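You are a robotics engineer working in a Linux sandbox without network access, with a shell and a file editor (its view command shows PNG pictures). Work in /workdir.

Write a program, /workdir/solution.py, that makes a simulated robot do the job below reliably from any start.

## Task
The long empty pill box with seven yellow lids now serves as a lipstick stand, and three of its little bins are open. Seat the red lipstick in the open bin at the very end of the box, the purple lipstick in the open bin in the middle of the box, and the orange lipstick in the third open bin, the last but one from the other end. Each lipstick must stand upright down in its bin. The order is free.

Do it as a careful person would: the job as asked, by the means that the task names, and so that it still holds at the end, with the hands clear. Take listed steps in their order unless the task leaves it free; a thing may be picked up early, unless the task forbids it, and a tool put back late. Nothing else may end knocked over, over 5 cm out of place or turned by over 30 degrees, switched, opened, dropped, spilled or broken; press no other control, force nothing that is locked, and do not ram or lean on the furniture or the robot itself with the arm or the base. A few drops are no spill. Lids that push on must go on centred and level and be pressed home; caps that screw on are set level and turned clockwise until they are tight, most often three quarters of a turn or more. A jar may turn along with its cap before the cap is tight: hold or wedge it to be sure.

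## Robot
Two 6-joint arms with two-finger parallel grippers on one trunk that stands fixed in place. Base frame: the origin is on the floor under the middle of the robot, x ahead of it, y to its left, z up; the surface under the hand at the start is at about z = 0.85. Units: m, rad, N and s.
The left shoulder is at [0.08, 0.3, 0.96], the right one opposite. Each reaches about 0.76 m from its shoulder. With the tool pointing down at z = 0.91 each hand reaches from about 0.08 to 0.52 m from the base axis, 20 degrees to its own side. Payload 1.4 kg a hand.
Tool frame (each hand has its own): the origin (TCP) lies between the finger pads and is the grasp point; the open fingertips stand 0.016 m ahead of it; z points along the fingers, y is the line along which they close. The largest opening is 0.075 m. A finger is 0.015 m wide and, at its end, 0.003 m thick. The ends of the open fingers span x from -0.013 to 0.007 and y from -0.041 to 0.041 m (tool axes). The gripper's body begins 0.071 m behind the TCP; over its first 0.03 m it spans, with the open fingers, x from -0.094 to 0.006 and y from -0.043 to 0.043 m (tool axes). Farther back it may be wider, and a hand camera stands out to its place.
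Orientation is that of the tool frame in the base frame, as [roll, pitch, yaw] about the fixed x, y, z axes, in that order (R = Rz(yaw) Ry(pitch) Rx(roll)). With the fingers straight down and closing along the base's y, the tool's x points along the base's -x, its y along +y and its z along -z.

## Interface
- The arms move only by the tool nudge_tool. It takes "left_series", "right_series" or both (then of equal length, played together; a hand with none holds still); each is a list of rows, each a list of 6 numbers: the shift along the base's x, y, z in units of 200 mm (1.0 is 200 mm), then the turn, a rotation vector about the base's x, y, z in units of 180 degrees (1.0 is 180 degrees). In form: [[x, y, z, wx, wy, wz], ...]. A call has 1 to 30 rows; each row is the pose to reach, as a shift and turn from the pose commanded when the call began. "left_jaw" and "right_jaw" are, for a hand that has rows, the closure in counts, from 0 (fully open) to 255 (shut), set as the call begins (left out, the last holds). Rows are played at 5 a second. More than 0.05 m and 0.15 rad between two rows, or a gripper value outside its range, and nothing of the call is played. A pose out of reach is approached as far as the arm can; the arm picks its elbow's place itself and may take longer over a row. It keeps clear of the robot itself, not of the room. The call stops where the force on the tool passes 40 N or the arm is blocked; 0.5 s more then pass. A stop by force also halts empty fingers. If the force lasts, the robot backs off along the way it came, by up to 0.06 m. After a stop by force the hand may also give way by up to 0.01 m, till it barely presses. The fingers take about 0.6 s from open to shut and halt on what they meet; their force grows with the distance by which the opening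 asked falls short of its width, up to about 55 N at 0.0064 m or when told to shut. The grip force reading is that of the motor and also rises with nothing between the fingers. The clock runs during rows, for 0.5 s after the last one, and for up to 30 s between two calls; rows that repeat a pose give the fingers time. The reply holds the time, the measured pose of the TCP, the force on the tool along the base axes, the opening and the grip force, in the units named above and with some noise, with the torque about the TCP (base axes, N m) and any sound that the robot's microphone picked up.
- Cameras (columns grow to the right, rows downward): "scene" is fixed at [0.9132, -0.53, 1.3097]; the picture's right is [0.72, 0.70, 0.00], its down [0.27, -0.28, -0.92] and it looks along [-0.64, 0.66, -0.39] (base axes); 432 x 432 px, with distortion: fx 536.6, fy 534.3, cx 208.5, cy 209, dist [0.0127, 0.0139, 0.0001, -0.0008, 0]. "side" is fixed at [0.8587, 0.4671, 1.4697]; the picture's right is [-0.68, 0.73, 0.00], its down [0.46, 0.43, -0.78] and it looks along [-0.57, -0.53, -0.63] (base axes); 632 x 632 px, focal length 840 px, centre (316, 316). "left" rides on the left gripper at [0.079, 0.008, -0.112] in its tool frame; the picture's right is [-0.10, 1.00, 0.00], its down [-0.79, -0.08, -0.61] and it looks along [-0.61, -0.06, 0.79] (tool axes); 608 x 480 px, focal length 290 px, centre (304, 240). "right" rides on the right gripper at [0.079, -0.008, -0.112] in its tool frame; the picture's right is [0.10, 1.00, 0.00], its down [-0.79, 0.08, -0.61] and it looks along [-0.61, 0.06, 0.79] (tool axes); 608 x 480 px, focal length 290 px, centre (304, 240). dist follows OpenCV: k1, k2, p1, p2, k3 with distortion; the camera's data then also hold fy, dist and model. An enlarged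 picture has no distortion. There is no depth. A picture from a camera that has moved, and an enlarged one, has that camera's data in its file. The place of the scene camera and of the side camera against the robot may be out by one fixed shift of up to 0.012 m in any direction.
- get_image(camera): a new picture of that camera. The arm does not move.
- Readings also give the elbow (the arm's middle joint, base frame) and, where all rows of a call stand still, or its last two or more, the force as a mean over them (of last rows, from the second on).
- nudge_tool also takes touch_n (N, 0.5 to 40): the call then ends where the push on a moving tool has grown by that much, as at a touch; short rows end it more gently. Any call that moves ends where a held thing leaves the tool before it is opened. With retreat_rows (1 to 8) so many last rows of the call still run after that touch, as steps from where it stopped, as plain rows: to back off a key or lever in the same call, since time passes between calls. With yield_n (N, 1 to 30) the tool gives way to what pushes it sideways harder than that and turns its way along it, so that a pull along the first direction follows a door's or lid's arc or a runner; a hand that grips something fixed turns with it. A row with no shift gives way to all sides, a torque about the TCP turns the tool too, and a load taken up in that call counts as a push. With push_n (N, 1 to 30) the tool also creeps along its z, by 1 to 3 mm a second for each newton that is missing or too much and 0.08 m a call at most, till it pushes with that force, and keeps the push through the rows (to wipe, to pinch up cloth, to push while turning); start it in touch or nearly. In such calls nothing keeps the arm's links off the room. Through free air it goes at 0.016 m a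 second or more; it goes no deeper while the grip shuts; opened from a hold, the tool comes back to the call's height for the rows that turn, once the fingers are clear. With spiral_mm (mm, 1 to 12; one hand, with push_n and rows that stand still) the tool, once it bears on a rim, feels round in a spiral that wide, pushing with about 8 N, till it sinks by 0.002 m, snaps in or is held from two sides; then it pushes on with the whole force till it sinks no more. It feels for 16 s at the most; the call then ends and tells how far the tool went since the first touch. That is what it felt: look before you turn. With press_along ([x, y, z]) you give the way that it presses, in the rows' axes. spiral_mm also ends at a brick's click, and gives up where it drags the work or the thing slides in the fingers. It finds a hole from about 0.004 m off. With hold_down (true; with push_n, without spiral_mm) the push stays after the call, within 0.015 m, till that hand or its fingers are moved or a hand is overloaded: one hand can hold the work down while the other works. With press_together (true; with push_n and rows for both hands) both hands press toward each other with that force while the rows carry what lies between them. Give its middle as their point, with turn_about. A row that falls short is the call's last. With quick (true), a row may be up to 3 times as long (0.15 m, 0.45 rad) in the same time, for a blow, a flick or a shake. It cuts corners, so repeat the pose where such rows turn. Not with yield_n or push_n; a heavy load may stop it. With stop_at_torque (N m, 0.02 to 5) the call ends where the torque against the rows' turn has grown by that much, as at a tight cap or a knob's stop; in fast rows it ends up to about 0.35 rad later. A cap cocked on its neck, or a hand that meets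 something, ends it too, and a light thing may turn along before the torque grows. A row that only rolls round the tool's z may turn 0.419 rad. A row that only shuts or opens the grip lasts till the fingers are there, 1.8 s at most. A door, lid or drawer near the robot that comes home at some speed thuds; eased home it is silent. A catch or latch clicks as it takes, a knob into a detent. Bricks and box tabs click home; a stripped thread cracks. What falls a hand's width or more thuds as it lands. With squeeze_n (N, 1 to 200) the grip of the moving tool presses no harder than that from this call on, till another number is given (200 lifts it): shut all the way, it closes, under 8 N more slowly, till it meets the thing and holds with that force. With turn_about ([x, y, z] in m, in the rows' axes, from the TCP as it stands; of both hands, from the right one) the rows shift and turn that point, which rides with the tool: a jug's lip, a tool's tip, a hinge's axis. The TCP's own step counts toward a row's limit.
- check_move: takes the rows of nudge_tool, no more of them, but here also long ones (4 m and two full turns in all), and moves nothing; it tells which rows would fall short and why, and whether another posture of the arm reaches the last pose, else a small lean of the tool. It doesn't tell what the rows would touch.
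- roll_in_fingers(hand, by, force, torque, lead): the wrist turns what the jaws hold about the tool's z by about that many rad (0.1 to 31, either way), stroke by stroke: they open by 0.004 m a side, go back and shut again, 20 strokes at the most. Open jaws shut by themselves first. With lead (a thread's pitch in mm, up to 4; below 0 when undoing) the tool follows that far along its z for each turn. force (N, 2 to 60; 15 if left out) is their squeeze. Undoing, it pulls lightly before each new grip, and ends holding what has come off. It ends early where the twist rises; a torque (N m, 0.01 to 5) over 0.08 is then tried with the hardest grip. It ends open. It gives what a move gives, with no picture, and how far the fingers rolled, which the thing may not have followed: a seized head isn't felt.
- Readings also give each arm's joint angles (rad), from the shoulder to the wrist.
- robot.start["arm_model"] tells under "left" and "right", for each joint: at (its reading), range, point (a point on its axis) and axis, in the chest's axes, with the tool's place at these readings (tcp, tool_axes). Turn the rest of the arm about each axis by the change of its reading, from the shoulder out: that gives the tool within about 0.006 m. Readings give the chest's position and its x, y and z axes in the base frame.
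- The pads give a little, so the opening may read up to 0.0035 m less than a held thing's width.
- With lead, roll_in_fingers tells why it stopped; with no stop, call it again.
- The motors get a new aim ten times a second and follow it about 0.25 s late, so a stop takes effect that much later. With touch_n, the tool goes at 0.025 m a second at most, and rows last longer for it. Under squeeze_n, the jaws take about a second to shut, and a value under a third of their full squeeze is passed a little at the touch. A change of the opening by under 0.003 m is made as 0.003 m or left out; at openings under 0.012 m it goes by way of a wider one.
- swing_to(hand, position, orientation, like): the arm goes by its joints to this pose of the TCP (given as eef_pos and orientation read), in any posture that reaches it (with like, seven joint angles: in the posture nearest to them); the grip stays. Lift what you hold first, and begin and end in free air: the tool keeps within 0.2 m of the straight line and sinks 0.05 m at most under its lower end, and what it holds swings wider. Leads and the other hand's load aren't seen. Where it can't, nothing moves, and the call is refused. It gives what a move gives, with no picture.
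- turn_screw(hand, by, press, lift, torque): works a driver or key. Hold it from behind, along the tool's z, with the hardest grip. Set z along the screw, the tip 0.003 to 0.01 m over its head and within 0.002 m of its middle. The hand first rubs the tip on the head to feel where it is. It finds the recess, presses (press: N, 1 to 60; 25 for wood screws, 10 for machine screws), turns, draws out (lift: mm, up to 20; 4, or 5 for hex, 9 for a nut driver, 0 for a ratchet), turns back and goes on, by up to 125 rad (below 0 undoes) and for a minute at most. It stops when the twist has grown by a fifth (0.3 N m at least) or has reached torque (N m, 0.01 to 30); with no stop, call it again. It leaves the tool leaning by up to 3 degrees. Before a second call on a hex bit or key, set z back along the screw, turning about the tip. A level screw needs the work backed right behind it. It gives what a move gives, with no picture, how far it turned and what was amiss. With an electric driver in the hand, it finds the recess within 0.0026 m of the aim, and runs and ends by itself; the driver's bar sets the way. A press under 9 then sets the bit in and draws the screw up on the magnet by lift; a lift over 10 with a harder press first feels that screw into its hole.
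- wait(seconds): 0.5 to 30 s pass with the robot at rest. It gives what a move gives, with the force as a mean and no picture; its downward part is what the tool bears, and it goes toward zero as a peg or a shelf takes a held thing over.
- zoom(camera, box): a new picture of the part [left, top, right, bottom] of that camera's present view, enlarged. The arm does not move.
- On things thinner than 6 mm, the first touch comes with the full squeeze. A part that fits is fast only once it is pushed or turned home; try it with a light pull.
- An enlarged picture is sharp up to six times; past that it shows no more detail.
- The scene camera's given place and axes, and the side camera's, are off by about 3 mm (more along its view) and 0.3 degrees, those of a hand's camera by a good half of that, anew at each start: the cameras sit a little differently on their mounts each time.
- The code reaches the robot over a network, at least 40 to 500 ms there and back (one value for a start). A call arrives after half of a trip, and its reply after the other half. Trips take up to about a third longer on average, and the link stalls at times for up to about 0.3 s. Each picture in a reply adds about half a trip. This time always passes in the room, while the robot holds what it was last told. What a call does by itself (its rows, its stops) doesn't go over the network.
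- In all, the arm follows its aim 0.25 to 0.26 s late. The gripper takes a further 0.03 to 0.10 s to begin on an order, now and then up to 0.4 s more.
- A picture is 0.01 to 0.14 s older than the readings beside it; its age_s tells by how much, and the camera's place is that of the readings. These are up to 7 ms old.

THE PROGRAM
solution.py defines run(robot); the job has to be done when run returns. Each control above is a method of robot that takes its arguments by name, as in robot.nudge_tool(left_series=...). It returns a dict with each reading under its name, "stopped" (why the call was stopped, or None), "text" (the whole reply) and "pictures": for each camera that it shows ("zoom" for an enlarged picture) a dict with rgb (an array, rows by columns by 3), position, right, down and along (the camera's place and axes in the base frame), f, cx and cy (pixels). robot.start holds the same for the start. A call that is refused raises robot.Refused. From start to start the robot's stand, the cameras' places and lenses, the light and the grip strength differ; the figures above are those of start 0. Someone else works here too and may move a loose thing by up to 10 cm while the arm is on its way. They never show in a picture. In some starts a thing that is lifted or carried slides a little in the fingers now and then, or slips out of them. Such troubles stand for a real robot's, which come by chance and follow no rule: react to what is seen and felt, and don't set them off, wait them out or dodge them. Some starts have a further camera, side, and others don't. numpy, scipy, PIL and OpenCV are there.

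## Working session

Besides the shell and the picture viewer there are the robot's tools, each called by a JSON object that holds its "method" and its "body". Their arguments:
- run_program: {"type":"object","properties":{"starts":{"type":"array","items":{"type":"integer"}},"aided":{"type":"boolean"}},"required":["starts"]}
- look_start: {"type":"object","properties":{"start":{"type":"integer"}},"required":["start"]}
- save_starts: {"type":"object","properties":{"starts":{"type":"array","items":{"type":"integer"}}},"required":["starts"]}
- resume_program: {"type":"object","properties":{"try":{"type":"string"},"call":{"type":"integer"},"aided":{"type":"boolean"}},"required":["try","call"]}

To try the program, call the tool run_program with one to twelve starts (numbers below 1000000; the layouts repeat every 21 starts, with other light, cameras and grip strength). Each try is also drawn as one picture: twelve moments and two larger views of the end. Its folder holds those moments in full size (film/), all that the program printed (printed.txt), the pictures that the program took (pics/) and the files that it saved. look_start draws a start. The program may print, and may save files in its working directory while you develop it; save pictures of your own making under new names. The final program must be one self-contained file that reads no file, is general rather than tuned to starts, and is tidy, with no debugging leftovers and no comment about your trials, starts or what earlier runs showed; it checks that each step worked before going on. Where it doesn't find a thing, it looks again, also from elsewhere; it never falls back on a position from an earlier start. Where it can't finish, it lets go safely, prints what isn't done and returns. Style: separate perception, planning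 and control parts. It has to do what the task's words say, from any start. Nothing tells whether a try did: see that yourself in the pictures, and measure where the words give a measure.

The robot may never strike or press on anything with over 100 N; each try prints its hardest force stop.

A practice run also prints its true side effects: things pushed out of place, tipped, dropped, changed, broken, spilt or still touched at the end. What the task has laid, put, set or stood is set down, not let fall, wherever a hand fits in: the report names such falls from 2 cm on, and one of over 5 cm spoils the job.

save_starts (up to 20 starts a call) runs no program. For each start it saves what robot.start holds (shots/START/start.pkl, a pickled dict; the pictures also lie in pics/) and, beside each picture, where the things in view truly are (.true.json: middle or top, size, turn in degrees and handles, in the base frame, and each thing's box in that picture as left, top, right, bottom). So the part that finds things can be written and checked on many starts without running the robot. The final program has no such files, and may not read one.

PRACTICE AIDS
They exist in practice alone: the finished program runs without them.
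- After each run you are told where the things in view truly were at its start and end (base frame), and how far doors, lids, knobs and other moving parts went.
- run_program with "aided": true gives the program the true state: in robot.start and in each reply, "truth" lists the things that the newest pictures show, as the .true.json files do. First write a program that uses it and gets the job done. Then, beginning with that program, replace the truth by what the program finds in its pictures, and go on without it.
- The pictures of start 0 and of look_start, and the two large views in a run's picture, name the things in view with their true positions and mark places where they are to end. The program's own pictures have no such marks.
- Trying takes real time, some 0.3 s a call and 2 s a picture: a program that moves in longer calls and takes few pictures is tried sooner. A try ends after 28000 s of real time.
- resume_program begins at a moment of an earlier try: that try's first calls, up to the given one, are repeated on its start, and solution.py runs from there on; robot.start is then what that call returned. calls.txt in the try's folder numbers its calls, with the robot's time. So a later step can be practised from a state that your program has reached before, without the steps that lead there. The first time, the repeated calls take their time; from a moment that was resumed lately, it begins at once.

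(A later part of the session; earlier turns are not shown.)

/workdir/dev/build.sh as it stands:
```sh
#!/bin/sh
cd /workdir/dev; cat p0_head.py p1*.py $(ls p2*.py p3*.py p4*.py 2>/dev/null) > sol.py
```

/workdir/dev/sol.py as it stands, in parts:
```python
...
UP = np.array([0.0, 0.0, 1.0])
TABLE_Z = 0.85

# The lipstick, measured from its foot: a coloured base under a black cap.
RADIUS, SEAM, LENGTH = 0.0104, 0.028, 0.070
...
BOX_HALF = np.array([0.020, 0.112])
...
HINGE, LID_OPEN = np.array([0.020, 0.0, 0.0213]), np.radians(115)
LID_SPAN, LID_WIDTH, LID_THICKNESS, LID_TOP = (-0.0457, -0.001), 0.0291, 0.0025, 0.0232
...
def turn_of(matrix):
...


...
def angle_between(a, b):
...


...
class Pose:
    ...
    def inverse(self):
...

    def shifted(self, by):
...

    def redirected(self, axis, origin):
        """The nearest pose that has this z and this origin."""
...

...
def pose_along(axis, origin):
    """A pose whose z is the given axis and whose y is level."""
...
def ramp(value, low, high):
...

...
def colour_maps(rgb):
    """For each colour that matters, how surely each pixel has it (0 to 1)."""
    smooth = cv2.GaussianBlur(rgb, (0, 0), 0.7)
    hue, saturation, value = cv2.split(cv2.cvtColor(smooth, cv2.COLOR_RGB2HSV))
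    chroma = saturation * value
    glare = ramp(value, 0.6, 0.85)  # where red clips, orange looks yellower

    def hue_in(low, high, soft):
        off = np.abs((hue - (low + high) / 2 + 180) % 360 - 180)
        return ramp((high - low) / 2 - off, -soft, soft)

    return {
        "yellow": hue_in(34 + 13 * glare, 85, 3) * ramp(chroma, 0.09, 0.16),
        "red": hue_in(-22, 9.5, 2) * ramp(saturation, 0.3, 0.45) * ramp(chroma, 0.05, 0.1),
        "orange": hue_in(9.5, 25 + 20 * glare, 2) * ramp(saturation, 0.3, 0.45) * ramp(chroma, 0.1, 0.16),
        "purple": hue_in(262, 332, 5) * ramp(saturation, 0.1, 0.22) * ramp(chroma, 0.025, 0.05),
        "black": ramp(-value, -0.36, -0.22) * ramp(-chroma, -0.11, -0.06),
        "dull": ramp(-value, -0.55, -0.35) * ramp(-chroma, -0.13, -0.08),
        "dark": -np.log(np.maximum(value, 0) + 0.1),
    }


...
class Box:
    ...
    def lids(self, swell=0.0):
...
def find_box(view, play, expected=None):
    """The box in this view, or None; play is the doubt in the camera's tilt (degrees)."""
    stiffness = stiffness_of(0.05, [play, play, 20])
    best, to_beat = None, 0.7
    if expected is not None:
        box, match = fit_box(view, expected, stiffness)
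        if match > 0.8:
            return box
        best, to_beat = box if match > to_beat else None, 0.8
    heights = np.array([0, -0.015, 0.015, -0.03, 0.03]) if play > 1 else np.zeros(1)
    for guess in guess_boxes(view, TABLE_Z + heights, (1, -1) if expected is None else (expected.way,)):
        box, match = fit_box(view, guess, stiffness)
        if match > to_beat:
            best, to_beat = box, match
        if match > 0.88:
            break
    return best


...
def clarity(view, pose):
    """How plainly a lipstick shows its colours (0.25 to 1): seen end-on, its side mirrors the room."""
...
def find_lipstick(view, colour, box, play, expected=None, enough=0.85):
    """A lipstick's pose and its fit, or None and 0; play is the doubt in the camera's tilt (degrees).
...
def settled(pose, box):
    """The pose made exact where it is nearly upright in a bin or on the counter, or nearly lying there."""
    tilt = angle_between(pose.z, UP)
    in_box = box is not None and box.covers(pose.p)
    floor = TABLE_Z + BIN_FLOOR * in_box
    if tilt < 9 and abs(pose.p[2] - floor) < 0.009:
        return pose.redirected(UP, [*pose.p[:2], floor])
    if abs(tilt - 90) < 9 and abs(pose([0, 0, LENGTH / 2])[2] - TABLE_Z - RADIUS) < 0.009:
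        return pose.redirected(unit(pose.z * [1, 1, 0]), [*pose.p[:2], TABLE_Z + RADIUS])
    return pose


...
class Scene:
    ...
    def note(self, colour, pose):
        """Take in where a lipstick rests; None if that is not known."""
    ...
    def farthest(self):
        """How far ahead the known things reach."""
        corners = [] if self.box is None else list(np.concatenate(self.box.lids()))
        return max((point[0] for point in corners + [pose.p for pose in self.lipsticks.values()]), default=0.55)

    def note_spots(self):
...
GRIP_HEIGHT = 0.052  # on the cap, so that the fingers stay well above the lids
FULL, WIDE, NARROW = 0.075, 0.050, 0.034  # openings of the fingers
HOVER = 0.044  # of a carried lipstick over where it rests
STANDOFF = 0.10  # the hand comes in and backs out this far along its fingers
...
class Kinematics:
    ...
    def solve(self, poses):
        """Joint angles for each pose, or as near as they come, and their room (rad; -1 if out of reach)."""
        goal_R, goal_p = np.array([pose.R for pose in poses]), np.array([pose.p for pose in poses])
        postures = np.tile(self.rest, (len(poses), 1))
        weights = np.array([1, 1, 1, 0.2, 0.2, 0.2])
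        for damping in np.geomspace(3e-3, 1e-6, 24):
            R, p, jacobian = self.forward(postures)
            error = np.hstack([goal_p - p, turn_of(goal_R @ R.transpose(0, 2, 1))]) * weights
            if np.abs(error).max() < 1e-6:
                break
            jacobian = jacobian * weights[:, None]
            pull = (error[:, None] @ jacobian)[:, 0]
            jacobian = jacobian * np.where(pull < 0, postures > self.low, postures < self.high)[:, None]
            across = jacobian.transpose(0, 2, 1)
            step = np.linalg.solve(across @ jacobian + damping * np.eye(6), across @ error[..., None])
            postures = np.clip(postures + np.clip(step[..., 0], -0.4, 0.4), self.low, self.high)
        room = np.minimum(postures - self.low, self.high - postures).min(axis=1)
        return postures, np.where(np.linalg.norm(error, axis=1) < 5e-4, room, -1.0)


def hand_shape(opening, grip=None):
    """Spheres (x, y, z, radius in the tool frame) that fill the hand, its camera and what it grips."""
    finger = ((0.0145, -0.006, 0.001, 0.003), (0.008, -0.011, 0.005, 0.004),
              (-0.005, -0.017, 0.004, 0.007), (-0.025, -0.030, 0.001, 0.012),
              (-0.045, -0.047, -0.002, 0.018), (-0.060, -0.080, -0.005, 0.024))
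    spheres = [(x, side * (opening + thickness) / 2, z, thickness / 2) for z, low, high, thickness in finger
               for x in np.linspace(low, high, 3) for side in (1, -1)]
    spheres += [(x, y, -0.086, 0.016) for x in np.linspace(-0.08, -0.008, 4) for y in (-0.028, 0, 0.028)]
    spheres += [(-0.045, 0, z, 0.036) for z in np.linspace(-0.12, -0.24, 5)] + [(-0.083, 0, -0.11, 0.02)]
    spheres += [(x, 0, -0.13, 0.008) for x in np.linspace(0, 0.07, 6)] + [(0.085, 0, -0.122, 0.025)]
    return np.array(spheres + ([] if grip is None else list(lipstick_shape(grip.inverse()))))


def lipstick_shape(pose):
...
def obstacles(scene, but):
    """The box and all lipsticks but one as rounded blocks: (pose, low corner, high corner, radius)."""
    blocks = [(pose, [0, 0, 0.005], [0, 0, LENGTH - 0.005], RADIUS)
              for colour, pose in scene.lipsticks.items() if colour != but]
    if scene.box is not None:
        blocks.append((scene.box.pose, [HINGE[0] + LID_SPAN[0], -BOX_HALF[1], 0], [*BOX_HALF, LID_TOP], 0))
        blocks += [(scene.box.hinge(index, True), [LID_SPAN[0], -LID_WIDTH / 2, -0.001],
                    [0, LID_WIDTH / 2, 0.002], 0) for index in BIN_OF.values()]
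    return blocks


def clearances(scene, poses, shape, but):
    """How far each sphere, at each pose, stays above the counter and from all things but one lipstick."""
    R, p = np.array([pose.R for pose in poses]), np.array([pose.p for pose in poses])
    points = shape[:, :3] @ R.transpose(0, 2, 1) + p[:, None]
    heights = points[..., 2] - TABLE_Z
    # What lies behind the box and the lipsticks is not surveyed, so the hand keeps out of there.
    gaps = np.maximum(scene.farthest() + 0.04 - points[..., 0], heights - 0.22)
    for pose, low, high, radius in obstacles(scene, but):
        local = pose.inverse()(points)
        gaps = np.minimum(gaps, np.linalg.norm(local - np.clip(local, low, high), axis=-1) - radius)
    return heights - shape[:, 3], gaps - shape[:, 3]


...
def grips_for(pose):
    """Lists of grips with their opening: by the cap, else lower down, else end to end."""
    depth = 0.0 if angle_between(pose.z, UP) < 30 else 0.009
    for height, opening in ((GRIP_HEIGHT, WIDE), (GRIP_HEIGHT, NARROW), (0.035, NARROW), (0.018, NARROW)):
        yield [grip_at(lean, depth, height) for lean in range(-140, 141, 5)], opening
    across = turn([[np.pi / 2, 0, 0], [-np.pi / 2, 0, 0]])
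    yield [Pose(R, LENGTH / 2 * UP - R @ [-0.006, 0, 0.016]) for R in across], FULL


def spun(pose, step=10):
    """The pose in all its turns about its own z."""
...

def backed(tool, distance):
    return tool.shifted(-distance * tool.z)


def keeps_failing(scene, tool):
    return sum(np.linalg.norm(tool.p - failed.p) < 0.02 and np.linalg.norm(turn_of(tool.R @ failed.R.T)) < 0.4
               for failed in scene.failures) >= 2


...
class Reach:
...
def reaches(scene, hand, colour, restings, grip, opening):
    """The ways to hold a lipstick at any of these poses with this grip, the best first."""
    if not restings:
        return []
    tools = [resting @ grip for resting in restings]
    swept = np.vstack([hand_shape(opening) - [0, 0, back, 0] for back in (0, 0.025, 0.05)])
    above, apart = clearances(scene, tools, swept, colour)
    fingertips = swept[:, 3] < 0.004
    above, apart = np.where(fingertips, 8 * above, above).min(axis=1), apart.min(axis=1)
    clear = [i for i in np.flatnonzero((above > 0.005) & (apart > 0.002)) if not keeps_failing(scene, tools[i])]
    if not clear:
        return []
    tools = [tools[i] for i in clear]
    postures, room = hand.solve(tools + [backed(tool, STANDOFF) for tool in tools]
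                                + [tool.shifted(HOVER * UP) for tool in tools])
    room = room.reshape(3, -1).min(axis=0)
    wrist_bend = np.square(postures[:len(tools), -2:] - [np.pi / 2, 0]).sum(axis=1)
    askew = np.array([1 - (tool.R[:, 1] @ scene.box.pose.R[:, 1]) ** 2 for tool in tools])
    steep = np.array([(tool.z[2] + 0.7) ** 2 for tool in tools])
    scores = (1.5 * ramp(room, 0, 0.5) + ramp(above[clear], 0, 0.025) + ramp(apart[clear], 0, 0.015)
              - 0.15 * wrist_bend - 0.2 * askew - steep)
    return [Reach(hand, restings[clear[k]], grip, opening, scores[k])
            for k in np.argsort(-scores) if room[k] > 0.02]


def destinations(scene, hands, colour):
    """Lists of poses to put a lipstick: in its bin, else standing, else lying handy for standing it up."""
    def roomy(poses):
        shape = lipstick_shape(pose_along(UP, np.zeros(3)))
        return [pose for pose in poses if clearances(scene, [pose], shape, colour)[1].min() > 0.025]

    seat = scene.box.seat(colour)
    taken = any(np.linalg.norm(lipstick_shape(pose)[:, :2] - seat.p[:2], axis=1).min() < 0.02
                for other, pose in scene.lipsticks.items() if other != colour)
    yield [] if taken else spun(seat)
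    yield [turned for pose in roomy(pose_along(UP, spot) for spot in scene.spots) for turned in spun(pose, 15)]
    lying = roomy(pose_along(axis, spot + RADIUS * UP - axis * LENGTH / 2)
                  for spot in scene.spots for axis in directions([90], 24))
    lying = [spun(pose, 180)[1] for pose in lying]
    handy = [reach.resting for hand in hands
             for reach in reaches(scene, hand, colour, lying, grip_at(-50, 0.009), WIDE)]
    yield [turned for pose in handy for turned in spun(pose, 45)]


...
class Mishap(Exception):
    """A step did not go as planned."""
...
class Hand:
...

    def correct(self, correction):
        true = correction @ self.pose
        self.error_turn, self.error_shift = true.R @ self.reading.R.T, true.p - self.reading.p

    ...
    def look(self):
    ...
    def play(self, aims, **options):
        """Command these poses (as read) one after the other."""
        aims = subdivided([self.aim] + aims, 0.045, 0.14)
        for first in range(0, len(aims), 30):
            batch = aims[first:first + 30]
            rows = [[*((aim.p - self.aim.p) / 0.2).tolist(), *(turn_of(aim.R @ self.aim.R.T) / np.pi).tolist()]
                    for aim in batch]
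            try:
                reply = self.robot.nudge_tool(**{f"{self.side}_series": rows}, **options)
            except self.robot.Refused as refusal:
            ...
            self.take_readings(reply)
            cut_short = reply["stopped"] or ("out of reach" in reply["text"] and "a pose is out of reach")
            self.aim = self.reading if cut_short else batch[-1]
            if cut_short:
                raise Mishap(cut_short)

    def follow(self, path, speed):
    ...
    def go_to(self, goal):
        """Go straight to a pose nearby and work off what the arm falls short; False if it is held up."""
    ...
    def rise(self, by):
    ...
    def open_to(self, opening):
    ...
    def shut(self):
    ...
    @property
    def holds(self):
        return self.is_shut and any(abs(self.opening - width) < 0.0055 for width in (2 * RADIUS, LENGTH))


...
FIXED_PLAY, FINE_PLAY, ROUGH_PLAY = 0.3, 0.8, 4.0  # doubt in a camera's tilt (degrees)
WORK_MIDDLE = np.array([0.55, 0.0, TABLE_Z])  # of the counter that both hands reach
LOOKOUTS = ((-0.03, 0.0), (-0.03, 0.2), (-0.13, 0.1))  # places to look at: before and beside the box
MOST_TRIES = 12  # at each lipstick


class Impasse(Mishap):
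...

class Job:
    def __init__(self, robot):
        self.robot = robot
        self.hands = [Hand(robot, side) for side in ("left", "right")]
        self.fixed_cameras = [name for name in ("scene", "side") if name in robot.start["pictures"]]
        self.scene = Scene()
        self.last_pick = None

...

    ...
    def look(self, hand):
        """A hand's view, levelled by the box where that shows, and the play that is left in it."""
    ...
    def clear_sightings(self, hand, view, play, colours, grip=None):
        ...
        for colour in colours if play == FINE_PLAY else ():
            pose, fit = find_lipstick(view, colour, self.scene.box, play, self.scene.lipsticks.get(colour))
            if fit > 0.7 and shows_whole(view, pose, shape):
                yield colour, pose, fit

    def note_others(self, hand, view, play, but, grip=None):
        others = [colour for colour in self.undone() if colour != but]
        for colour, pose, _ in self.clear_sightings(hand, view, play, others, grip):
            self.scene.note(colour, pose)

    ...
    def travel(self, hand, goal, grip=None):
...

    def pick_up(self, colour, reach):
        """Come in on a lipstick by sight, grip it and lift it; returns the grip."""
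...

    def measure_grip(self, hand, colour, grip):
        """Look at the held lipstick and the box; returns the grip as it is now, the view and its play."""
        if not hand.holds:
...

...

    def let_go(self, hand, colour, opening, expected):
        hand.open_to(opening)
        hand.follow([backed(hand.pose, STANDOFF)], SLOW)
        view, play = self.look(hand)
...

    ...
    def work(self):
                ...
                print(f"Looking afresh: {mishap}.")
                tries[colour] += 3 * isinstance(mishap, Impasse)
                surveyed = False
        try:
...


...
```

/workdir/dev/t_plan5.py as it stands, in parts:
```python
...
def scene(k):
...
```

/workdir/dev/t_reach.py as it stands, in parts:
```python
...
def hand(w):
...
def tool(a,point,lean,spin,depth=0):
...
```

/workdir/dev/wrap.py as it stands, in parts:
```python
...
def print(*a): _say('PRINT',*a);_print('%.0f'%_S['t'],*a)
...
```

```bash
cd /workdir/dev; python - <<'E'
def sub(f,a,b):
    s=open(f).read();assert s.count(a)==1,(f,a,s.count(a));open(f,'w').write(s.replace(a,b))
H,A,B,P,C,T='p0_head.py','p1_percept.py','p1_percept_b.py','p2_plan.py','p3_control.py','p4_task.py'
sub(H,'TABLE_Z = 0.85\n','TABLE_Z = 0.85\nWORK_MIDDLE = np.array([0.55, 0.0, TABLE_Z])  # of the counter that both hands reach\n')
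sub(T,'WORK_MIDDLE = np.array([0.55, 0.0, TABLE_Z])  # of the counter that both hands reach\n','')
sub(A,'''    glare = ramp(value, 0.6, 0.85)  # where red clips, orange looks yellower
''','''    glare = ramp(value, 0.6, 0.85)  # where red clips, orange looks yellower
    vivid = ramp(saturation, 0.3, 0.45)
''')
sub(A,'hue_in(-22, 9.5, 2) * ramp(saturation, 0.3, 0.45) *','hue_in(-22, 9.5, 2) * vivid *')
sub(A,'20 * glare, 2) * ramp(saturation, 0.3, 0.45) *','20 * glare, 2) * vivid *')
sub(A,'''    """The box in this view, or None; play is the doubt in the camera's tilt (degrees)."""
''','''    """The box in this view, or None; play is the doubt in the camera's tilt (degrees).

    Away from where it is expected, it takes a better match to be believed.
    """
''')
sub(A,'''        best, to_beat = box if match > to_beat else None, 0.8
''','''        if match > to_beat:
            best = box
        to_beat = 0.8
''')
sub(B,'"""The pose made exact where it is nearly upright in a bin or on the counter, or nearly lying there."""','"""The pose made exact where it nearly stands in a bin or on the counter, or nearly lies there."""')
sub(B,'''        corners = [] if self.box is None else list(np.concatenate(self.box.lids()))
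        return max((point[0] for point in corners + [pose.p for pose in self.lipsticks.values()]), default=0.55)
''','''        points = [pose.p for pose in self.lipsticks.values()]
        if self.box is not None:
            points += list(np.concatenate(self.box.lids()))
        return max(point[0] for point in points or [WORK_MIDDLE])
''')
sub(P,'"""Joint angles for each pose, or as near as they come, and their room (rad; -1 if out of reach)."""','"""The nearest joint angles for each pose, and their room (rad; -1 if out of reach)."""')
sub(P,'''    finger = ((0.0145,''','''    # Sections of a finger: z, least x, greatest x and thickness.
    finger = ((0.0145,''')
sub(P,'''    spheres = [(x, side * (opening + thickness) / 2, z, thickness / 2) for z, low, high, thickness in finger
               for x in np.linspace(low, high, 3) for side in (1, -1)]
    spheres += [(x, y, -0.086, 0.016) for x in np.linspace(-0.08, -0.008, 4) for y in (-0.028, 0, 0.028)]
    spheres += [(-0.045, 0, z, 0.036) for z in np.linspace(-0.12, -0.24, 5)] + [(-0.083, 0, -0.11, 0.02)]
    spheres += [(x, 0, -0.13, 0.008) for x in np.linspace(0, 0.07, 6)] + [(0.085, 0, -0.122, 0.025)]
    return np.array(spheres + ([] if grip is None else list(lipstick_shape(grip.inverse()))))
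''','''    fingers = [(x, side * (opening + thickness) / 2, z, thickness / 2)
               for z, low, high, thickness in finger
               for x in np.linspace(low, high, 3) for side in (1, -1)]
    palm = [(x, y, -0.086, 0.016) for x in np.linspace(-0.08, -0.008, 4) for y in (-0.028, 0, 0.028)]
    wrist = [(-0.045, 0, z, 0.036) for z in np.linspace(-0.12, -0.24, 5)] + [(-0.083, 0, -0.11, 0.02)]
    camera = [(x, 0, -0.13, 0.008) for x in np.linspace(0, 0.07, 6)] + [(0.085, 0, -0.122, 0.025)]
    load = [] if grip is None else list(lipstick_shape(grip.inverse()))
    return np.array(fingers + palm + wrist + camera + load)
''')
sub(P,'''        blocks.append((scene.box.pose, [HINGE[0] + LID_SPAN[0], -BOX_HALF[1], 0], [*BOX_HALF, LID_TOP], 0))
''','''        front = HINGE[0] + LID_SPAN[0]
        blocks.append((scene.box.pose, [front, -BOX_HALF[1], 0], [*BOX_HALF, LID_TOP], 0))
''')
sub(P,'"""How far each sphere, at each pose, stays above the counter and from all things but one lipstick."""','"""How far each sphere, at each pose, stays above the counter and from the obstacles."""')
sub(P,'''    for height, opening in ((GRIP_HEIGHT, WIDE), (GRIP_HEIGHT, NARROW), (0.035, NARROW), (0.018, NARROW)):
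''','''    for height, opening in zip((GRIP_HEIGHT, GRIP_HEIGHT, 0.035, 0.018), (WIDE, NARROW, NARROW, NARROW)):
''')
sub(P,'''    return sum(np.linalg.norm(tool.p - failed.p) < 0.02 and np.linalg.norm(turn_of(tool.R @ failed.R.T)) < 0.4
               for failed in scene.failures) >= 2
''','''    """Whether two picks have already gone wrong with the tool at about this pose."""
    offsets = [failed.inverse() @ tool for failed in scene.failures]
    return sum(np.linalg.norm(off.p) < 0.02 and np.linalg.norm(turn_of(off.R)) < 0.4
               for off in offsets) >= 2
''')
sub(P,'''    clear = [i for i in np.flatnonzero((above > 0.005) & (apart > 0.002)) if not keeps_failing(scene, tools[i])]
''','''    clear = [i for i in np.flatnonzero((above > 0.005) & (apart > 0.002))
             if not keeps_failing(scene, tools[i])]
''')
sub(P,'"""Lists of poses to put a lipstick: in its bin, else standing, else lying handy for standing it up."""','"""Lists of poses to put a lipstick: in its bin, else standing, else lying handy to be stood up."""')
sub(P,'''    yield [turned for pose in roomy(pose_along(UP, spot) for spot in scene.spots) for turned in spun(pose, 15)]
''','''    standing = roomy(pose_along(UP, spot) for spot in scene.spots)
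    yield [turned for pose in standing for turned in spun(pose, 15)]
''')
sub(P,'''def backed(tool, distance):
''','''def backed(tool, distance):
    """The tool's pose drawn back along its fingers."""
''')
sub(C,'''            rows = [[*((aim.p - self.aim.p) / 0.2).tolist(), *(turn_of(aim.R @ self.aim.R.T) / np.pi).tolist()]
                    for aim in batch]
''','''            rows = [np.r_[(aim.p - self.aim.p) / 0.2, turn_of(aim.R @ self.aim.R.T) / np.pi].tolist()
                    for aim in batch]
''')
sub(C,'''            cut_short = reply["stopped"] or ("out of reach" in reply["text"] and "a pose is out of reach")
            self.aim = self.reading if cut_short else batch[-1]
            if cut_short:
                raise Mishap(cut_short)
''','''            if reply["stopped"] or "out of reach" in reply["text"]:
                self.aim = self.reading
                raise Mishap(reply["stopped"] or "a pose is out of reach")
            self.aim = batch[-1]
''')
sub(C,'''    def holds(self):
''','''    def holds(self):
        """Whether the fingers are shut on a lipstick, across it or end to end."""
''')
sub(C,'''    def correct(self, correction):
''','''    def correct(self, correction):
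        """Take in that the hand truly is where this correction puts it."""
''')
sub(T,'''            pose, fit = find_lipstick(view, colour, self.scene.box, play, self.scene.lipsticks.get(colour))
''','''            expected = self.scene.lipsticks.get(colour)
            pose, fit = find_lipstick(view, colour, self.scene.box, play, expected)
''')
sub(T,'"""Look at the held lipstick and the box; returns the grip as it is now, the view and its play."""','"""Look at the held lipstick and the box; returns the present grip, the view and its play."""')
sub(T,'''class Job:
''','''class Job:
    """Puts perception, planning and control together, and checks each step by sight."""

''')
sub(T,'''    def note_others(self, hand, view, play, but, grip=None):
''','''    def note_others(self, hand, view, play, but, grip=None):
        """Keep up with the other lipsticks that are not yet seated."""
''')
s=open(T).read();a=s.index('    def pick_up(');b=s.index('    def measure_grip(')
s=s[:a]+'''    def relocate(self, colour, resting, grip, view, play, enough):
        """The pose of the lipstick that a hand is coming in on, as a new view shows it."""
        pose, _ = find_lipstick(view, colour, self.scene.box, max(play, 1.5), resting, enough)
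        if pose is None and clarity(view, resting) > 0.6:
            self.scene.note(colour, None)
            raise Mishap(f"the {colour} lipstick is not where it was")
        pose = pose or resting
        self.scene.note(colour, pose)
        axis = self.scene.lipsticks[colour].z
        seen = resting.redirected(axis, pose.p + grip.p[2] * (pose.z - axis))
        if np.linalg.norm(seen.p - resting.p) > 0.03 or angle_between(seen.z, resting.z) > 15:
            raise Mishap(f"the {colour} lipstick has moved")
        return seen

    def close_in(self, hand, colour, resting, grip):
        """Bring the open fingers round a lipstick by sight; returns where it rests."""
        view, play = self.look(hand)
        self.note_others(hand, view, play, colour)
        resting = self.relocate(colour, resting, grip, view, play, enough=0.85)
        for distance in (0.045, 0, 0, 0, 0):
            goal = backed(resting @ grip, distance)
            if not hand.go_to(goal) and goal.p[2] < TABLE_Z + 0.03:
                # Fingertips that have met the counter are as far round a lying lipstick as they get.
                short = hand.pose.p - goal.p
                if np.all(np.abs(short - 0.008 * UP) < 0.005):
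                    return resting.shifted(short[2] * UP)
            resting = self.relocate(colour, resting, grip, hand.look(), play, enough=0.6)
            if np.all(np.abs(hand.pose.inverse()((resting @ grip).p)) < [0.004, 0.0025, 0.004]):
                return resting
        raise Mishap(f"the fingers do not get round the {colour} lipstick")

    def pick_up(self, colour, reach):
        """Grip a lipstick and lift it; returns the grip."""
        hand, self.last_pick = reach.hand, reach
        hand.open_to(reach.opening)
        self.travel(hand, backed(reach.resting @ reach.grip, STANDOFF))
        grip = self.close_in(hand, colour, reach.resting, reach.grip).inverse() @ hand.pose
        hand.shut()
        self.scene.note(colour, None)
        if not hand.holds:
            raise Mishap(f"the fingers missed the {colour} lipstick")
        hand.rise(HOVER)
        return grip

'''+s[b:]
open(T,'w').write(s)
sub(T,'''    def let_go(self, hand, colour, opening, expected):
''','''    def let_go(self, hand, colour, opening, expected):
        """Open, back out along the fingers and see how the lipstick has been left."""
''')
sub(T,'''                tries[colour] += 3 * isinstance(mishap, Impasse)
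''','''                if isinstance(mishap, Impasse):
                    tries[colour] += IMPASSE_COST
''')
sub(T,'MOST_TRIES = 12  # at each lipstick\n','MOST_TRIES = 12  # at each lipstick\nIMPASSE_COST = 3  # tries forfeited when there is nothing to try\n')
E
./build.sh; awk 'length>105{print FILENAME":"FNR": "length": "$0}' p*.py
python - <<'E'
import ast,re
src=open('/workdir/dev/sol.py').read();t=ast.parse(src)
names=[n.name for n in ast.walk(t) if isinstance(n,(ast.FunctionDef,ast.ClassDef))]+re.findall(r'\b[A-Z][A-Z_]{2,}\b',src)
print([n for n in set(names) if len(re.findall(r'\b'+n+r'\b',src))<2])
E
sed -n 1,30p sol.py; sed -n 84,96p sol.py; ./mk.sh
```

```text
['INTER_LINEAR', 'TCP', 'MORPH_CLOSE', '__matmul__', 'CC_STAT_AREA', 'BORDER_REPLICATE', 'run', '__call__']
"""Seat three lipsticks upright in the three open bins of the yellow-lidded pill box.

Perception fits models of the box and the lipsticks to single pictures.  Planning picks an arm
and hand poses that are in reach and clear of things.  Control steers by what the hand's own
camera sees, because the hand lies some way off its readings.
"""
from dataclasses import dataclass
from itertools import combinations, product

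import cv2
import numpy as np
from scipy.spatial.transform import Rotation

UP = np.array([0.0, 0.0, 1.0])
TABLE_Z = 0.85
WORK_MIDDLE = np.array([0.55, 0.0, TABLE_Z])  # of the counter that both hands reach

# The lipstick, measured from its foot: a coloured base under a black cap.
RADIUS, SEAM, LENGTH = 0.0104, 0.028, 0.070

# The box in its own frame: x across it toward the hinges, y along it, z up from the counter.
BOX_HALF = np.array([0.020, 0.112])
BIN_PITCH, BIN_FLOOR, BIN_HALF = 0.03175, 0.003, np.array([0.018, 0.0147])
HINGE, LID_OPEN = np.array([0.020, 0.0, 0.0213]), np.radians(115)
LID_SPAN, LID_WIDTH, LID_THICKNESS, LID_TOP = (-0.0457, -0.001), 0.0291, 0.0025, 0.0232

# Each lipstick's bin, counted from the middle toward the end whose last bin is open.
BIN_OF = {"red": 3, "purple": 0, "orange": -2}



def pose_along(axis, origin):
    """A pose whose z is the given axis and whose y is level."""
    y = unit(np.cross(UP, axis + [1e-9, 0, 0]))
    return Pose(np.column_stack([np.cross(y, axis), y, axis]), np.asarray(origin, float))
# ----------------------------------------------------------------------------------------------
# Perception
# ----------------------------------------------------------------------------------------------

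def ramp(value, low, high):
    return np.clip((value - low) / (high - low), 0, 1)


1367 sol.py
```

{"method": "run_program", "body": {"starts": [69,70,71,72,73,74,75,76,77,78,79,80]}}

```text
start 69: the program ran to its end; ended at 197 s after 89 calls; force stops 0; side effects: none; picture: runs/020_start69/film.png
truly, at the start (base frame, m): red lipstick middle [0.48, 0.17, 0.882], turned -90.0 degrees; monday cell of the morning pill box top [0.58, 0.145, 0.853], turned -90.0 degrees; purple lipstick middle [0.48, 0.05, 0.882], turned -90.0 degrees; thursday cell of the morning pill box top [0.58, 0.05, 0.853], turned -90.0 degrees; orange lipstick middle [0.48, -0.07, 0.882], turned -90.0 degrees; saturday cell of the morning pill box top [0.58, -0.013, 0.853], turned -90.0 degrees; lipstick cap middle [0.48, 0.17, 0.899], turned -90.0 degrees; lipstick cap middle [0.48, -0.07, 0.899], turned -90.0 degrees; tuesday lid of the morning pill box middle [0.577, 0.114, 0.872], turned to -0.0 degrees (shut 0.0, open 115.0); cuticle pusher middle [0.655, 0.348, 0.854], turned -86.0 degrees; monday lid of the evening pill box middle [0.466, -0.555, 0.872], turned to -0.0 degrees (shut 0.0, open 115.0); monday lid of the morning pill box middle [0.611, 0.145, 0.892], turned to 115.0 degrees (shut 0.0, open 115.0); lipstick cap middle [0.48, 0.05, 0.899], turned -90.0 degrees; wednesday lid of the morning pill box middle [0.577, 0.082, 0.872], turned to -0.0 degrees (shut 0.0, open 115.0); tuesday lid of the evening pill box middle [0.466, -0.586, 0.872], turned to -0.0 degrees (shut 0.0, open 115.0); battery drawer middle [0.571, -0.114, 0.716], slid to 0.0 (shut 0.0, open 0.312)
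truly, at the end (base frame, m): red lipstick middle [0.581, 0.145, 0.885], turned -80.0 degrees; monday cell of the morning pill box top [0.58, 0.145, 0.853], turned -90.0 degrees; purple lipstick middle [0.579, 0.051, 0.885], turned -70.0 degrees; thursday cell of the morning pill box top [0.58, 0.05, 0.853], turned -90.0 degrees; orange lipstick middle [0.58, -0.013, 0.885], turned -110.0 degrees; saturday cell of the morning pill box top [0.58, -0.013, 0.853], turned -90.0 degrees; lipstick cap middle [0.581, 0.145, 0.902], turned -80.0 degrees; monday lid of the morning pill box middle [0.611, 0.145, 0.892], turned to 115.0 degrees (shut 0.0, open 115.0); tuesday lid of the morning pill box middle [0.577, 0.114, 0.872], turned to -0.0 degrees (shut 0.0, open 115.0); cuticle pusher middle [0.655, 0.348, 0.854], turned -86.0 degrees; wednesday lid of the morning pill box middle [0.577, 0.082, 0.872], turned to -0.0 degrees (shut 0.0, open 115.0); rechargeable battery middle [0.672, -0.209, 0.857], turned 80.0 degrees; monday lid of the evening pill box middle [0.466, -0.555, 0.872], turned to -0.0 degrees (shut 0.0, open 115.0); sunday lid of the morning pill box middle [0.577, -0.045, 0.872], turned to -0.0 degrees (shut 0.0, open 115.0); lipstick cap middle [0.579, 0.051, 0.902], turned -70.0 degrees; rechargeable battery middle [0.688, -0.241, 0.857], turned -70.0 degrees
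truly, parts that move: tuesday lid of the morning pill box turns from 0 (shut) to 115 (open) degrees: -0 at the start, -0 to -0 on the way, -0 at the end; monday lid of the evening pill box turns from 0 (shut) to 115 (open) degrees: -0 at the start, -0 to -0 on the way, -0 at the end; monday lid of the morning pill box turns from 0 (shut) to 115 (open) degrees: 115 at the start, 115 to 115 on the way, 115 at the end; wednesday lid of the morning pill box turns from 0 (shut) to 115 (open) degrees: -0 at the start, -0 to -0 on the way, -0 at the end; tuesday lid of the evening pill box turns from 0 (shut) to 115 (open) degrees: -0 at the start, -0 to -0 on the way, -0 at the end; battery drawer slides from 0 (shut) to 312 (open) mm: 0 at the start, 0 to 0 on the way, 0 at the end; toothbrush switch slides from 0 (shut) to 8 (open) mm: -0 at the start, -0 to -0 on the way, -0 at the end; thursday lid of the morning pill box turns from 0 (shut) to 115 (open) degrees: 115 at the start, 115 to 115 on the way, 115 at the end
197 All three lipsticks stand in their bins.

start 70: the program ran to its end; ended at 172 s after 79 calls; force stops 0; side effects: none; picture: runs/020_start70/film.png
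truly, at the start (base frame, m): red lipstick middle [0.53, 0.12, 0.882], turned -90.0 degrees; monday cell of the morning pill box top [0.63, 0.095, 0.853], turned -90.0 degrees; purple lipstick middle [0.53, 0.0, 0.882], turned -90.0 degrees; thursday cell of the morning pill box top [0.63, 0.0, 0.853], turned -90.0 degrees; orange lipstick middle [0.53, -0.12, 0.882], turned -90.0 degrees; saturday cell of the morning pill box top [0.63, -0.063, 0.853], turned -90.0 degrees; lipstick cap middle [0.53, 0.12, 0.899], turned -90.0 degrees; lipstick cap middle [0.53, -0.12, 0.899], turned -90.0 degrees; oils drawer middle [0.621, 0.314, 0.716], slid to 0.0 (shut 0.0, open 0.312); sunday lid of the morning pill box middle [0.627, -0.095, 0.872], turned to -0.0 degrees (shut 0.0, open 115.0); battery drawer middle [0.621, -0.164, 0.716], slid to 0.0 (shut 0.0, open 0.312); lipstick cap middle [0.53, 0.0, 0.899], turned -90.0 degrees; rechargeable battery middle [0.722, -0.259, 0.857], turned 80.0 degrees; tuesday lid of the morning pill box middle [0.627, 0.064, 0.872], turned to -0.0 degrees (shut 0.0, open 115.0); monday lid of the morning pill box middle [0.661, 0.095, 0.892], turned to 115.0 degrees (shut 0.0, open 115.0); rechargeable battery middle [0.722, -0.199, 0.857], turned -82.0 degrees
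truly, at the end (base frame, m): red lipstick middle [0.629, 0.095, 0.885], turned -72.0 degrees; monday cell of the morning pill box top [0.63, 0.095, 0.853], turned -90.0 degrees; purple lipstick middle [0.629, 0.001, 0.885], turned -81.0 degrees; thursday cell of the morning pill box top [0.63, 0.0, 0.853], turned -90.0 degrees; orange lipstick middle [0.63, -0.062, 0.885], turned -91.0 degrees; saturday cell of the morning pill box top [0.63, -0.063, 0.853], turned -90.0 degrees; lipstick cap middle [0.629, 0.095, 0.902], turned -72.0 degrees; sunday lid of the morning pill box middle [0.627, -0.095, 0.872], turned to -0.0 degrees (shut 0.0, open 115.0); lipstick cap middle [0.63, -0.062, 0.902], turned -91.0 degrees; cuticle pusher middle [0.705, 0.298, 0.854], turned -86.0 degrees; monday lid of the morning pill box middle [0.661, 0.095, 0.892], turned to 115.0 degrees (shut 0.0, open 115.0); rechargeable battery middle [0.722, -0.259, 0.857], turned 80.0 degrees; tuesday lid of the morning pill box middle [0.627, 0.064, 0.872], turned to -0.0 degrees (shut 0.0, open 115.0); saturday lid of the morning pill box middle [0.661, -0.063, 0.892], turned to 115.0 degrees (shut 0.0, open 115.0); rechargeable battery middle [0.722, -0.199, 0.857], turned -82.0 degrees; rechargeable battery middle [0.738, -0.291, 0.857], turned -70.0 degrees
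truly, parts that move: oils drawer slides from 0 (shut) to 312 (open) mm: 0 at the start, 0 to 0 on the way, 0 at the end; sunday lid of the morning pill box turns from 0 (shut) to 115 (open) degrees: -0 at the start, -0 to -0 on the way, -0 at the end; battery drawer slides from 0 (shut) to 312 (open) mm: 0 at the start, 0 to 0 on the way, 0 at the end; tuesday lid of the morning pill box turns from 0 (shut) to 115 (open) degrees: -0 at the start, -0 to -0 on the way, -0 at the end; monday lid of the morning pill box turns from 0 (shut) to 115 (open) degrees: 115 at the start, 115 to 115 on the way, 115 at the end; wednesday lid of the morning pill box turns from 0 (shut) to 115 (open) degrees: -0 at the start, -0 to -0 on the way, -0 at the end; saturday lid of the morning pill box turns from 0 (shut) to 115 (open) degrees: 115 at the start, 115 to 115 on the way, 115 at the end; thursday lid of the morning pill box turns from 0 (shut) to 115 (open) degrees: 115 at the start, 115 to 115 on the way, 115 at the end
172 All three lipsticks stand in their bins.

start 71: the program ran to its end; ended at 195 s after 104 calls; force stops 0; side effects: none; picture: runs/020_start71/film.png
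truly, at the start (base frame, m): red lipstick middle [0.48, 0.12, 0.882], turned -90.0 degrees; monday cell of the morning pill box top [0.58, 0.095, 0.853], turned -90.0 degrees; purple lipstick middle [0.48, 0.0, 0.882], turned -90.0 degrees; thursday cell of the morning pill box top [0.58, 0.0, 0.853], turned -90.0 degrees; orange lipstick middle [0.48, -0.12, 0.882], turned -90.0 degrees; saturday cell of the morning pill box top [0.58, -0.063, 0.853], turned -90.0 degrees; lipstick cap middle [0.48, -0.12, 0.899], turned -90.0 degrees; lipstick cap middle [0.48, 0.12, 0.899], turned -90.0 degrees; oils drawer middle [0.571, 0.314, 0.716], slid to 0.0 (shut 0.0, open 0.312); sunday lid of the morning pill box middle [0.577, -0.095, 0.872], turned to -0.0 degrees (shut 0.0, open 115.0); battery drawer middle [0.571, -0.164, 0.716], slid to 0.0 (shut 0.0, open 0.312); rechargeable battery middle [0.672, -0.259, 0.857], turned 80.0 degrees; rechargeable battery middle [0.688, -0.291, 0.857], turned -70.0 degrees; rechargeable battery middle [0.672, -0.199, 0.857], turned -82.0 degrees; monday lid of the morning pill box middle [0.611, 0.095, 0.892], turned to 115.0 degrees (shut 0.0, open 115.0); tuesday lid of the morning pill box middle [0.577, 0.064, 0.872], turned to -0.0 degrees (shut 0.0, open 115.0)
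truly, at the end (base frame, m): red lipstick middle [0.577, 0.097, 0.885], turned -72.0 degrees; monday cell of the morning pill box top [0.58, 0.095, 0.853], turned -90.0 degrees; purple lipstick middle [0.58, -0.001, 0.885], turned -66.0 degrees; thursday cell of the morning pill box top [0.58, 0.0, 0.853], turned -90.0 degrees; orange lipstick middle [0.58, -0.063, 0.885], turned -109.0 degrees; saturday cell of the morning pill box top [0.58, -0.063, 0.853], turned -90.0 degrees; lipstick cap middle [0.577, 0.097, 0.902], turned -72.0 degrees; sunday lid of the morning pill box middle [0.577, -0.095, 0.872], turned to -0.0 degrees (shut 0.0, open 115.0); cuticle pusher middle [0.655, 0.298, 0.854], turned -86.0 degrees; lipstick cap middle [0.58, -0.063, 0.902], turned -109.0 degrees; monday lid of the morning pill box middle [0.611, 0.095, 0.892], turned to 115.0 degrees (shut 0.0, open 115.0); rechargeable battery middle [0.672, -0.259, 0.857], turned 80.0 degrees; tuesday lid of the morning pill box middle [0.577, 0.064, 0.872], turned to -0.0 degrees (shut 0.0, open 115.0); rechargeable battery middle [0.672, -0.199, 0.857], turned -82.0 degrees; saturday lid of the morning pill box middle [0.611, -0.063, 0.892], turned to 115.0 degrees (shut 0.0, open 115.0); rechargeable battery middle [0.688, -0.291, 0.857], turned -70.0 degrees
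truly, parts that move: oils drawer slides from 0 (shut) to 312 (open) mm: 0 at the start, 0 to 0 on the way, 0 at the end; sunday lid of the morning pill box turns from 0 (shut) to 115 (open) degrees: -0 at the start, -0 to -0 on the way, -0 at the end; battery drawer slides from 0 (shut) to 312 (open) mm: 0 at the start, 0 to 0 on the way, 0 at the end; monday lid of the morning pill box turns from 0 (shut) to 115 (open) degrees: 115 at the start, 115 to 115 on the way, 115 at the end; tuesday lid of the morning pill box turns from 0 (shut) to 115 (open) degrees: -0 at the start, -0 to -0 on the way, -0 at the end; saturday lid of the morning pill box turns from 0 (shut) to 115 (open) degrees: 115 at the start, 115 to 115 on the way, 115 at the end; wednesday lid of the morning pill box turns from 0 (shut) to 115 (open) degrees: -0 at the start, -0 to -0 on the way, -0 at the end; thursday lid of the morning pill box turns from 0 (shut) to 115 (open) degrees: 115 at the start, 115 to 115 on the way, 115 at the end
195 All three lipsticks stand in their bins.

start 72: the program ran to its end; ended at 144 s after 77 calls; force stops 0; side effects: none; picture: runs/020_start72/film.png
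truly, at the start (base frame, m): red lipstick middle [0.48, 0.17, 0.882], turned -90.0 degrees; monday cell of the morning pill box top [0.58, 0.145, 0.853], turned -90.0 degrees; purple lipstick middle [0.48, 0.05, 0.882], turned -90.0 degrees; thursday cell of the morning pill box top [0.58, 0.05, 0.853], turned -90.0 degrees; orange lipstick middle [0.48, -0.07, 0.882], turned -90.0 degrees; saturday cell of the morning pill box top [0.58, -0.013, 0.853], turned -90.0 degrees; lipstick cap middle [0.48, 0.17, 0.899], turned -90.0 degrees; lipstick cap middle [0.48, -0.07, 0.899], turned -90.0 degrees; oils drawer middle [0.571, 0.364, 0.716], slid to 0.0 (shut 0.0, open 0.312); tuesday lid of the morning pill box middle [0.577, 0.114, 0.872], turned to -0.0 degrees (shut 0.0, open 115.0); lipstick cap middle [0.48, 0.05, 0.899], turned -90.0 degrees; monday lid of the morning pill box middle [0.611, 0.145, 0.892], turned to 115.0 degrees (shut 0.0, open 115.0); cuticle pusher middle [0.655, 0.348, 0.854], turned -86.0 degrees; wednesday lid of the morning pill box middle [0.577, 0.082, 0.872], turned to -0.0 degrees (shut 0.0, open 115.0); calcium tablet middle [0.658, -0.417, 0.857], turned -90.0 degrees; rechargeable battery middle [0.672, -0.209, 0.857], turned 80.0 degrees
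truly, at the end (base frame, m): red lipstick middle [0.578, 0.144, 0.885], turned -80.0 degrees; monday cell of the morning pill box top [0.58, 0.145, 0.853], turned -90.0 degrees; purple lipstick middle [0.579, 0.052, 0.885], turned -69.0 degrees; thursday cell of the morning pill box top [0.58, 0.05, 0.853], turned -90.0 degrees; orange lipstick middle [0.577, -0.016, 0.885], turned -110.0 degrees; saturday cell of the morning pill box top [0.58, -0.013, 0.853], turned -90.0 degrees; lipstick cap middle [0.578, 0.144, 0.902], turned -80.0 degrees; monday lid of the morning pill box middle [0.611, 0.145, 0.892], turned to 115.0 degrees (shut 0.0, open 115.0); tuesday lid of the morning pill box middle [0.577, 0.114, 0.872], turned to -0.0 degrees (shut 0.0, open 115.0); cuticle pusher middle [0.655, 0.348, 0.854], turned -86.0 degrees; wednesday lid of the morning pill box middle [0.577, 0.082, 0.872], turned to -0.0 degrees (shut 0.0, open 115.0); lipstick cap middle [0.579, 0.052, 0.902], turned -69.0 degrees; rechargeable battery middle [0.672, -0.209, 0.857], turned 80.0 degrees; calcium tablet middle [0.658, -0.417, 0.857], turned -90.0 degrees; rechargeable battery middle [0.688, -0.241, 0.857], turned -70.0 degrees; toothbrush switch middle [0.724, 0.19, 0.947], slid to -0.0 (shut 0.0, open 0.008)
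truly, parts that move: oils drawer slides from 0 (shut) to 312 (open) mm: 0 at the start, 0 to 0 on the way, 0 at the end; tuesday lid of the morning pill box turns from 0 (shut) to 115 (open) degrees: -0 at the start, -0 to -0 on the way, -0 at the end; monday lid of the morning pill box turns from 0 (shut) to 115 (open) degrees: 115 at the start, 115 to 115 on the way, 115 at the end; wednesday lid of the morning pill box turns from 0 (shut) to 115 (open) degrees: -0 at the start, -0 to -0 on the way, -0 at the end; monday lid of the evening pill box turns from 0 (shut) to 115 (open) degrees: -0 at the start, -0 to -0 on the way, -0 at the end; thursday lid of the morning pill box turns from 0 (shut) to 115 (open) degrees: 115 at the start, 115 to 115 on the way, 115 at the end; friday lid of the morning pill box turns from 0 (shut) to 115 (open) degrees: -0 at the start, -0 to -0 on the way, -0 at the end; thermometer key slides from 0 (shut) to 3 (open) mm: -0 at the start, -0 to -0 on the way, -0 at the end
144 All three lipsticks stand in their bins.

start 73: the program ran to its end; ended at 260 s after 128 calls; force stops 0; side effects: none; picture: runs/020_start73/film.png
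truly, at the start (base frame, m): red lipstick middle [0.53, 0.12, 0.882], turned -90.0 degrees; monday cell of the morning pill box top [0.63, 0.095, 0.853], turned -90.0 degrees; purple lipstick middle [0.53, 0.0, 0.882], turned -90.0 degrees; thursday cell of the morning pill box top [0.63, 0.0, 0.853], turned -90.0 degrees; orange lipstick middle [0.53, -0.12, 0.882], turned -90.0 degrees; saturday cell of the morning pill box top [0.63, -0.063, 0.853], turned -90.0 degrees; lipstick cap middle [0.53, 0.12, 0.899], turned -90.0 degrees; lipstick cap middle [0.53, -0.12, 0.899], turned -90.0 degrees; oils drawer middle [0.621, 0.314, 0.716], slid to 0.0 (shut 0.0, open 0.312); sunday lid of the morning pill box middle [0.627, -0.095, 0.872], turned to -0.0 degrees (shut 0.0, open 115.0); cuticle pusher middle [0.705, 0.298, 0.854], turned -86.0 degrees; battery drawer middle [0.621, -0.164, 0.716], slid to 0.0 (shut 0.0, open 0.312); lipstick cap middle [0.53, 0.0, 0.899], turned -90.0 degrees; rechargeable battery middle [0.722, -0.259, 0.857], turned 80.0 degrees; tuesday lid of the morning pill box middle [0.627, 0.064, 0.872], turned to -0.0 degrees (shut 0.0, open 115.0); monday lid of the morning pill box middle [0.661, 0.095, 0.892], turned to 115.0 degrees (shut 0.0, open 115.0)
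truly, at the end (base frame, m): red lipstick middle [0.629, 0.094, 0.885], turned -80.0 degrees; monday cell of the morning pill box top [0.63, 0.095, 0.853], turned -90.0 degrees; purple lipstick middle [0.631, 0.0, 0.885], turned -80.0 degrees; thursday cell of the morning pill box top [0.63, 0.0, 0.853], turned -90.0 degrees; orange lipstick middle [0.628, -0.066, 0.885], turned 123.0 degrees; saturday cell of the morning pill box top [0.63, -0.063, 0.853], turned -90.0 degrees; lipstick cap middle [0.629, 0.094, 0.902], turned -80.0 degrees; sunday lid of the morning pill box middle [0.626, -0.095, 0.872], turned to -0.0 degrees (shut 0.0, open 115.0); lipstick cap middle [0.628, -0.066, 0.902], turned 123.0 degrees; monday lid of the morning pill box middle [0.661, 0.095, 0.892], turned to 115.0 degrees (shut 0.0, open 115.0); cuticle pusher middle [0.705, 0.298, 0.854], turned -86.0 degrees; tuesday lid of the morning pill box middle [0.626, 0.063, 0.872], turned to -0.0 degrees (shut 0.0, open 115.0); rechargeable battery middle [0.722, -0.259, 0.857], turned 80.0 degrees; saturday lid of the morning pill box middle [0.661, -0.063, 0.892], turned to 115.0 degrees (shut 0.0, open 115.0); rechargeable battery middle [0.722, -0.199, 0.857], turned -82.0 degrees; rechargeable battery middle [0.738, -0.291, 0.857], turned -70.0 degrees
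truly, parts that move: oils drawer slides from 0 (shut) to 312 (open) mm: 0 at the start, 0 to 0 on the way, 0 at the end; sunday lid of the morning pill box turns from 0 (shut) to 115 (open) degrees: -0 at the start, -0 to -0 on the way, -0 at the end; battery drawer slides from 0 (shut) to 312 (open) mm: 0 at the start, 0 to 0 on the way, 0 at the end; tuesday lid of the morning pill box turns from 0 (shut) to 115 (open) degrees: -0 at the start, -0 to -0 on the way, -0 at the end; monday lid of the morning pill box turns from 0 (shut) to 115 (open) degrees: 115 at the start, 115 to 115 on the way, 115 at the end; saturday lid of the morning pill box turns from 0 (shut) to 115 (open) degrees: 115 at the start, 115 to 115 on the way, 115 at the end; monday lid of the evening pill box turns from 0 (shut) to 115 (open) degrees: -0 at the start, -0 to -0 on the way, -0 at the end; wednesday lid of the morning pill box turns from 0 (shut) to 115 (open) degrees: -0 at the start, -0 to -0 on the way, -0 at the end
119 Looking afresh: stopped in row 14 (right hand): the held thing left the tool; the commanded pose is now the measured one.
260 All three lipsticks stand in their bins.

start 74: the program ran to its end; ended at 160 s after 77 calls; force stops 0; side effects: none; picture: runs/020_start74/film.png
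truly, at the start (base frame, m): red lipstick middle [0.48, 0.12, 0.882], turned -90.0 degrees; monday cell of the morning pill box top [0.58, 0.095, 0.853], turned -90.0 degrees; purple lipstick middle [0.48, 0.0, 0.882], turned -90.0 degrees; thursday cell of the morning pill box top [0.58, 0.0, 0.853], turned -90.0 degrees; orange lipstick middle [0.48, -0.12, 0.882], turned -90.0 degrees; saturday cell of the morning pill box top [0.58, -0.063, 0.853], turned -90.0 degrees; lipstick cap middle [0.48, 0.12, 0.899], turned -90.0 degrees; lipstick cap middle [0.48, -0.12, 0.899], turned -90.0 degrees; oils drawer middle [0.571, 0.314, 0.716], slid to 0.0 (shut 0.0, open 0.312); cuticle pusher middle [0.655, 0.298, 0.854], turned -86.0 degrees; sunday lid of the morning pill box middle [0.577, -0.095, 0.872], turned to -0.0 degrees (shut 0.0, open 115.0); battery drawer middle [0.571, -0.164, 0.716], slid to 0.0 (shut 0.0, open 0.312); monday lid of the morning pill box middle [0.611, 0.095, 0.892], turned to 115.0 degrees (shut 0.0, open 115.0); tuesday lid of the morning pill box middle [0.577, 0.064, 0.872], turned to -0.0 degrees (shut 0.0, open 115.0); tongue cleaner middle [0.7, 0.322, 0.854], turned -78.0 degrees; lipstick cap middle [0.48, 0.0, 0.899], turned -90.0 degrees
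truly, at the end (base frame, m): red lipstick middle [0.578, 0.096, 0.885], turned -80.0 degrees; monday cell of the morning pill box top [0.58, 0.095, 0.853], turned -90.0 degrees; purple lipstick middle [0.58, 0.002, 0.885], turned -110.0 degrees; thursday cell of the morning pill box top [0.58, 0.0, 0.853], turned -90.0 degrees; orange lipstick middle [0.582, -0.064, 0.885], turned -100.0 degrees; saturday cell of the morning pill box top [0.58, -0.063, 0.853], turned -90.0 degrees; lipstick cap middle [0.578, 0.096, 0.902], turned -80.0 degrees; sunday lid of the morning pill box middle [0.577, -0.095, 0.872], turned to -0.0 degrees (shut 0.0, open 115.0); cuticle pusher middle [0.655, 0.298, 0.854], turned -86.0 degrees; lipstick cap middle [0.582, -0.064, 0.902], turned -100.0 degrees; rechargeable battery middle [0.672, -0.259, 0.857], turned 80.0 degrees; monday lid of the morning pill box middle [0.611, 0.095, 0.892], turned to 115.0 degrees (shut 0.0, open 115.0); rechargeable battery middle [0.672, -0.199, 0.857], turned -82.0 degrees; rechargeable battery middle [0.688, -0.291, 0.857], turned -70.0 degrees; tuesday lid of the morning pill box middle [0.577, 0.064, 0.872], turned to -0.0 degrees (shut 0.0, open 115.0); saturday lid of the morning pill box middle [0.611, -0.063, 0.892], turned to 115.0 degrees (shut 0.0, open 115.0)
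truly, parts that move: oils drawer slides from 0 (shut) to 312 (open) mm: 0 at the start, 0 to 0 on the way, 0 at the end; sunday lid of the morning pill box turns from 0 (shut) to 115 (open) degrees: -0 at the start, -0 to -0 on the way, -0 at the end; battery drawer slides from 0 (shut) to 312 (open) mm: 0 at the start, 0 to 0 on the way, 0 at the end; monday lid of the morning pill box turns from 0 (shut) to 115 (open) degrees: 115 at the start, 115 to 115 on the way, 115 at the end; tuesday lid of the morning pill box turns from 0 (shut) to 115 (open) degrees: -0 at the start, -0 to -0 on the way, -0 at the end; saturday lid of the morning pill box turns from 0 (shut) to 115 (open) degrees: 115 at the start, 115 to 115 on the way, 115 at the end; friday lid of the morning pill box turns from 0 (shut) to 115 (open) degrees: -0 at the start, -0 to -0 on the way, -0 at the end; wednesday lid of the morning pill box turns from 0 (shut) to 115 (open) degrees: -0 at the start, -0 to -0 on the way, -0 at the end
160 All three lipsticks stand in their bins.

start 75: the program ran to its end; ended at 164 s after 84 calls; force stops 0; side effects: none; picture: runs/020_start75/film.png
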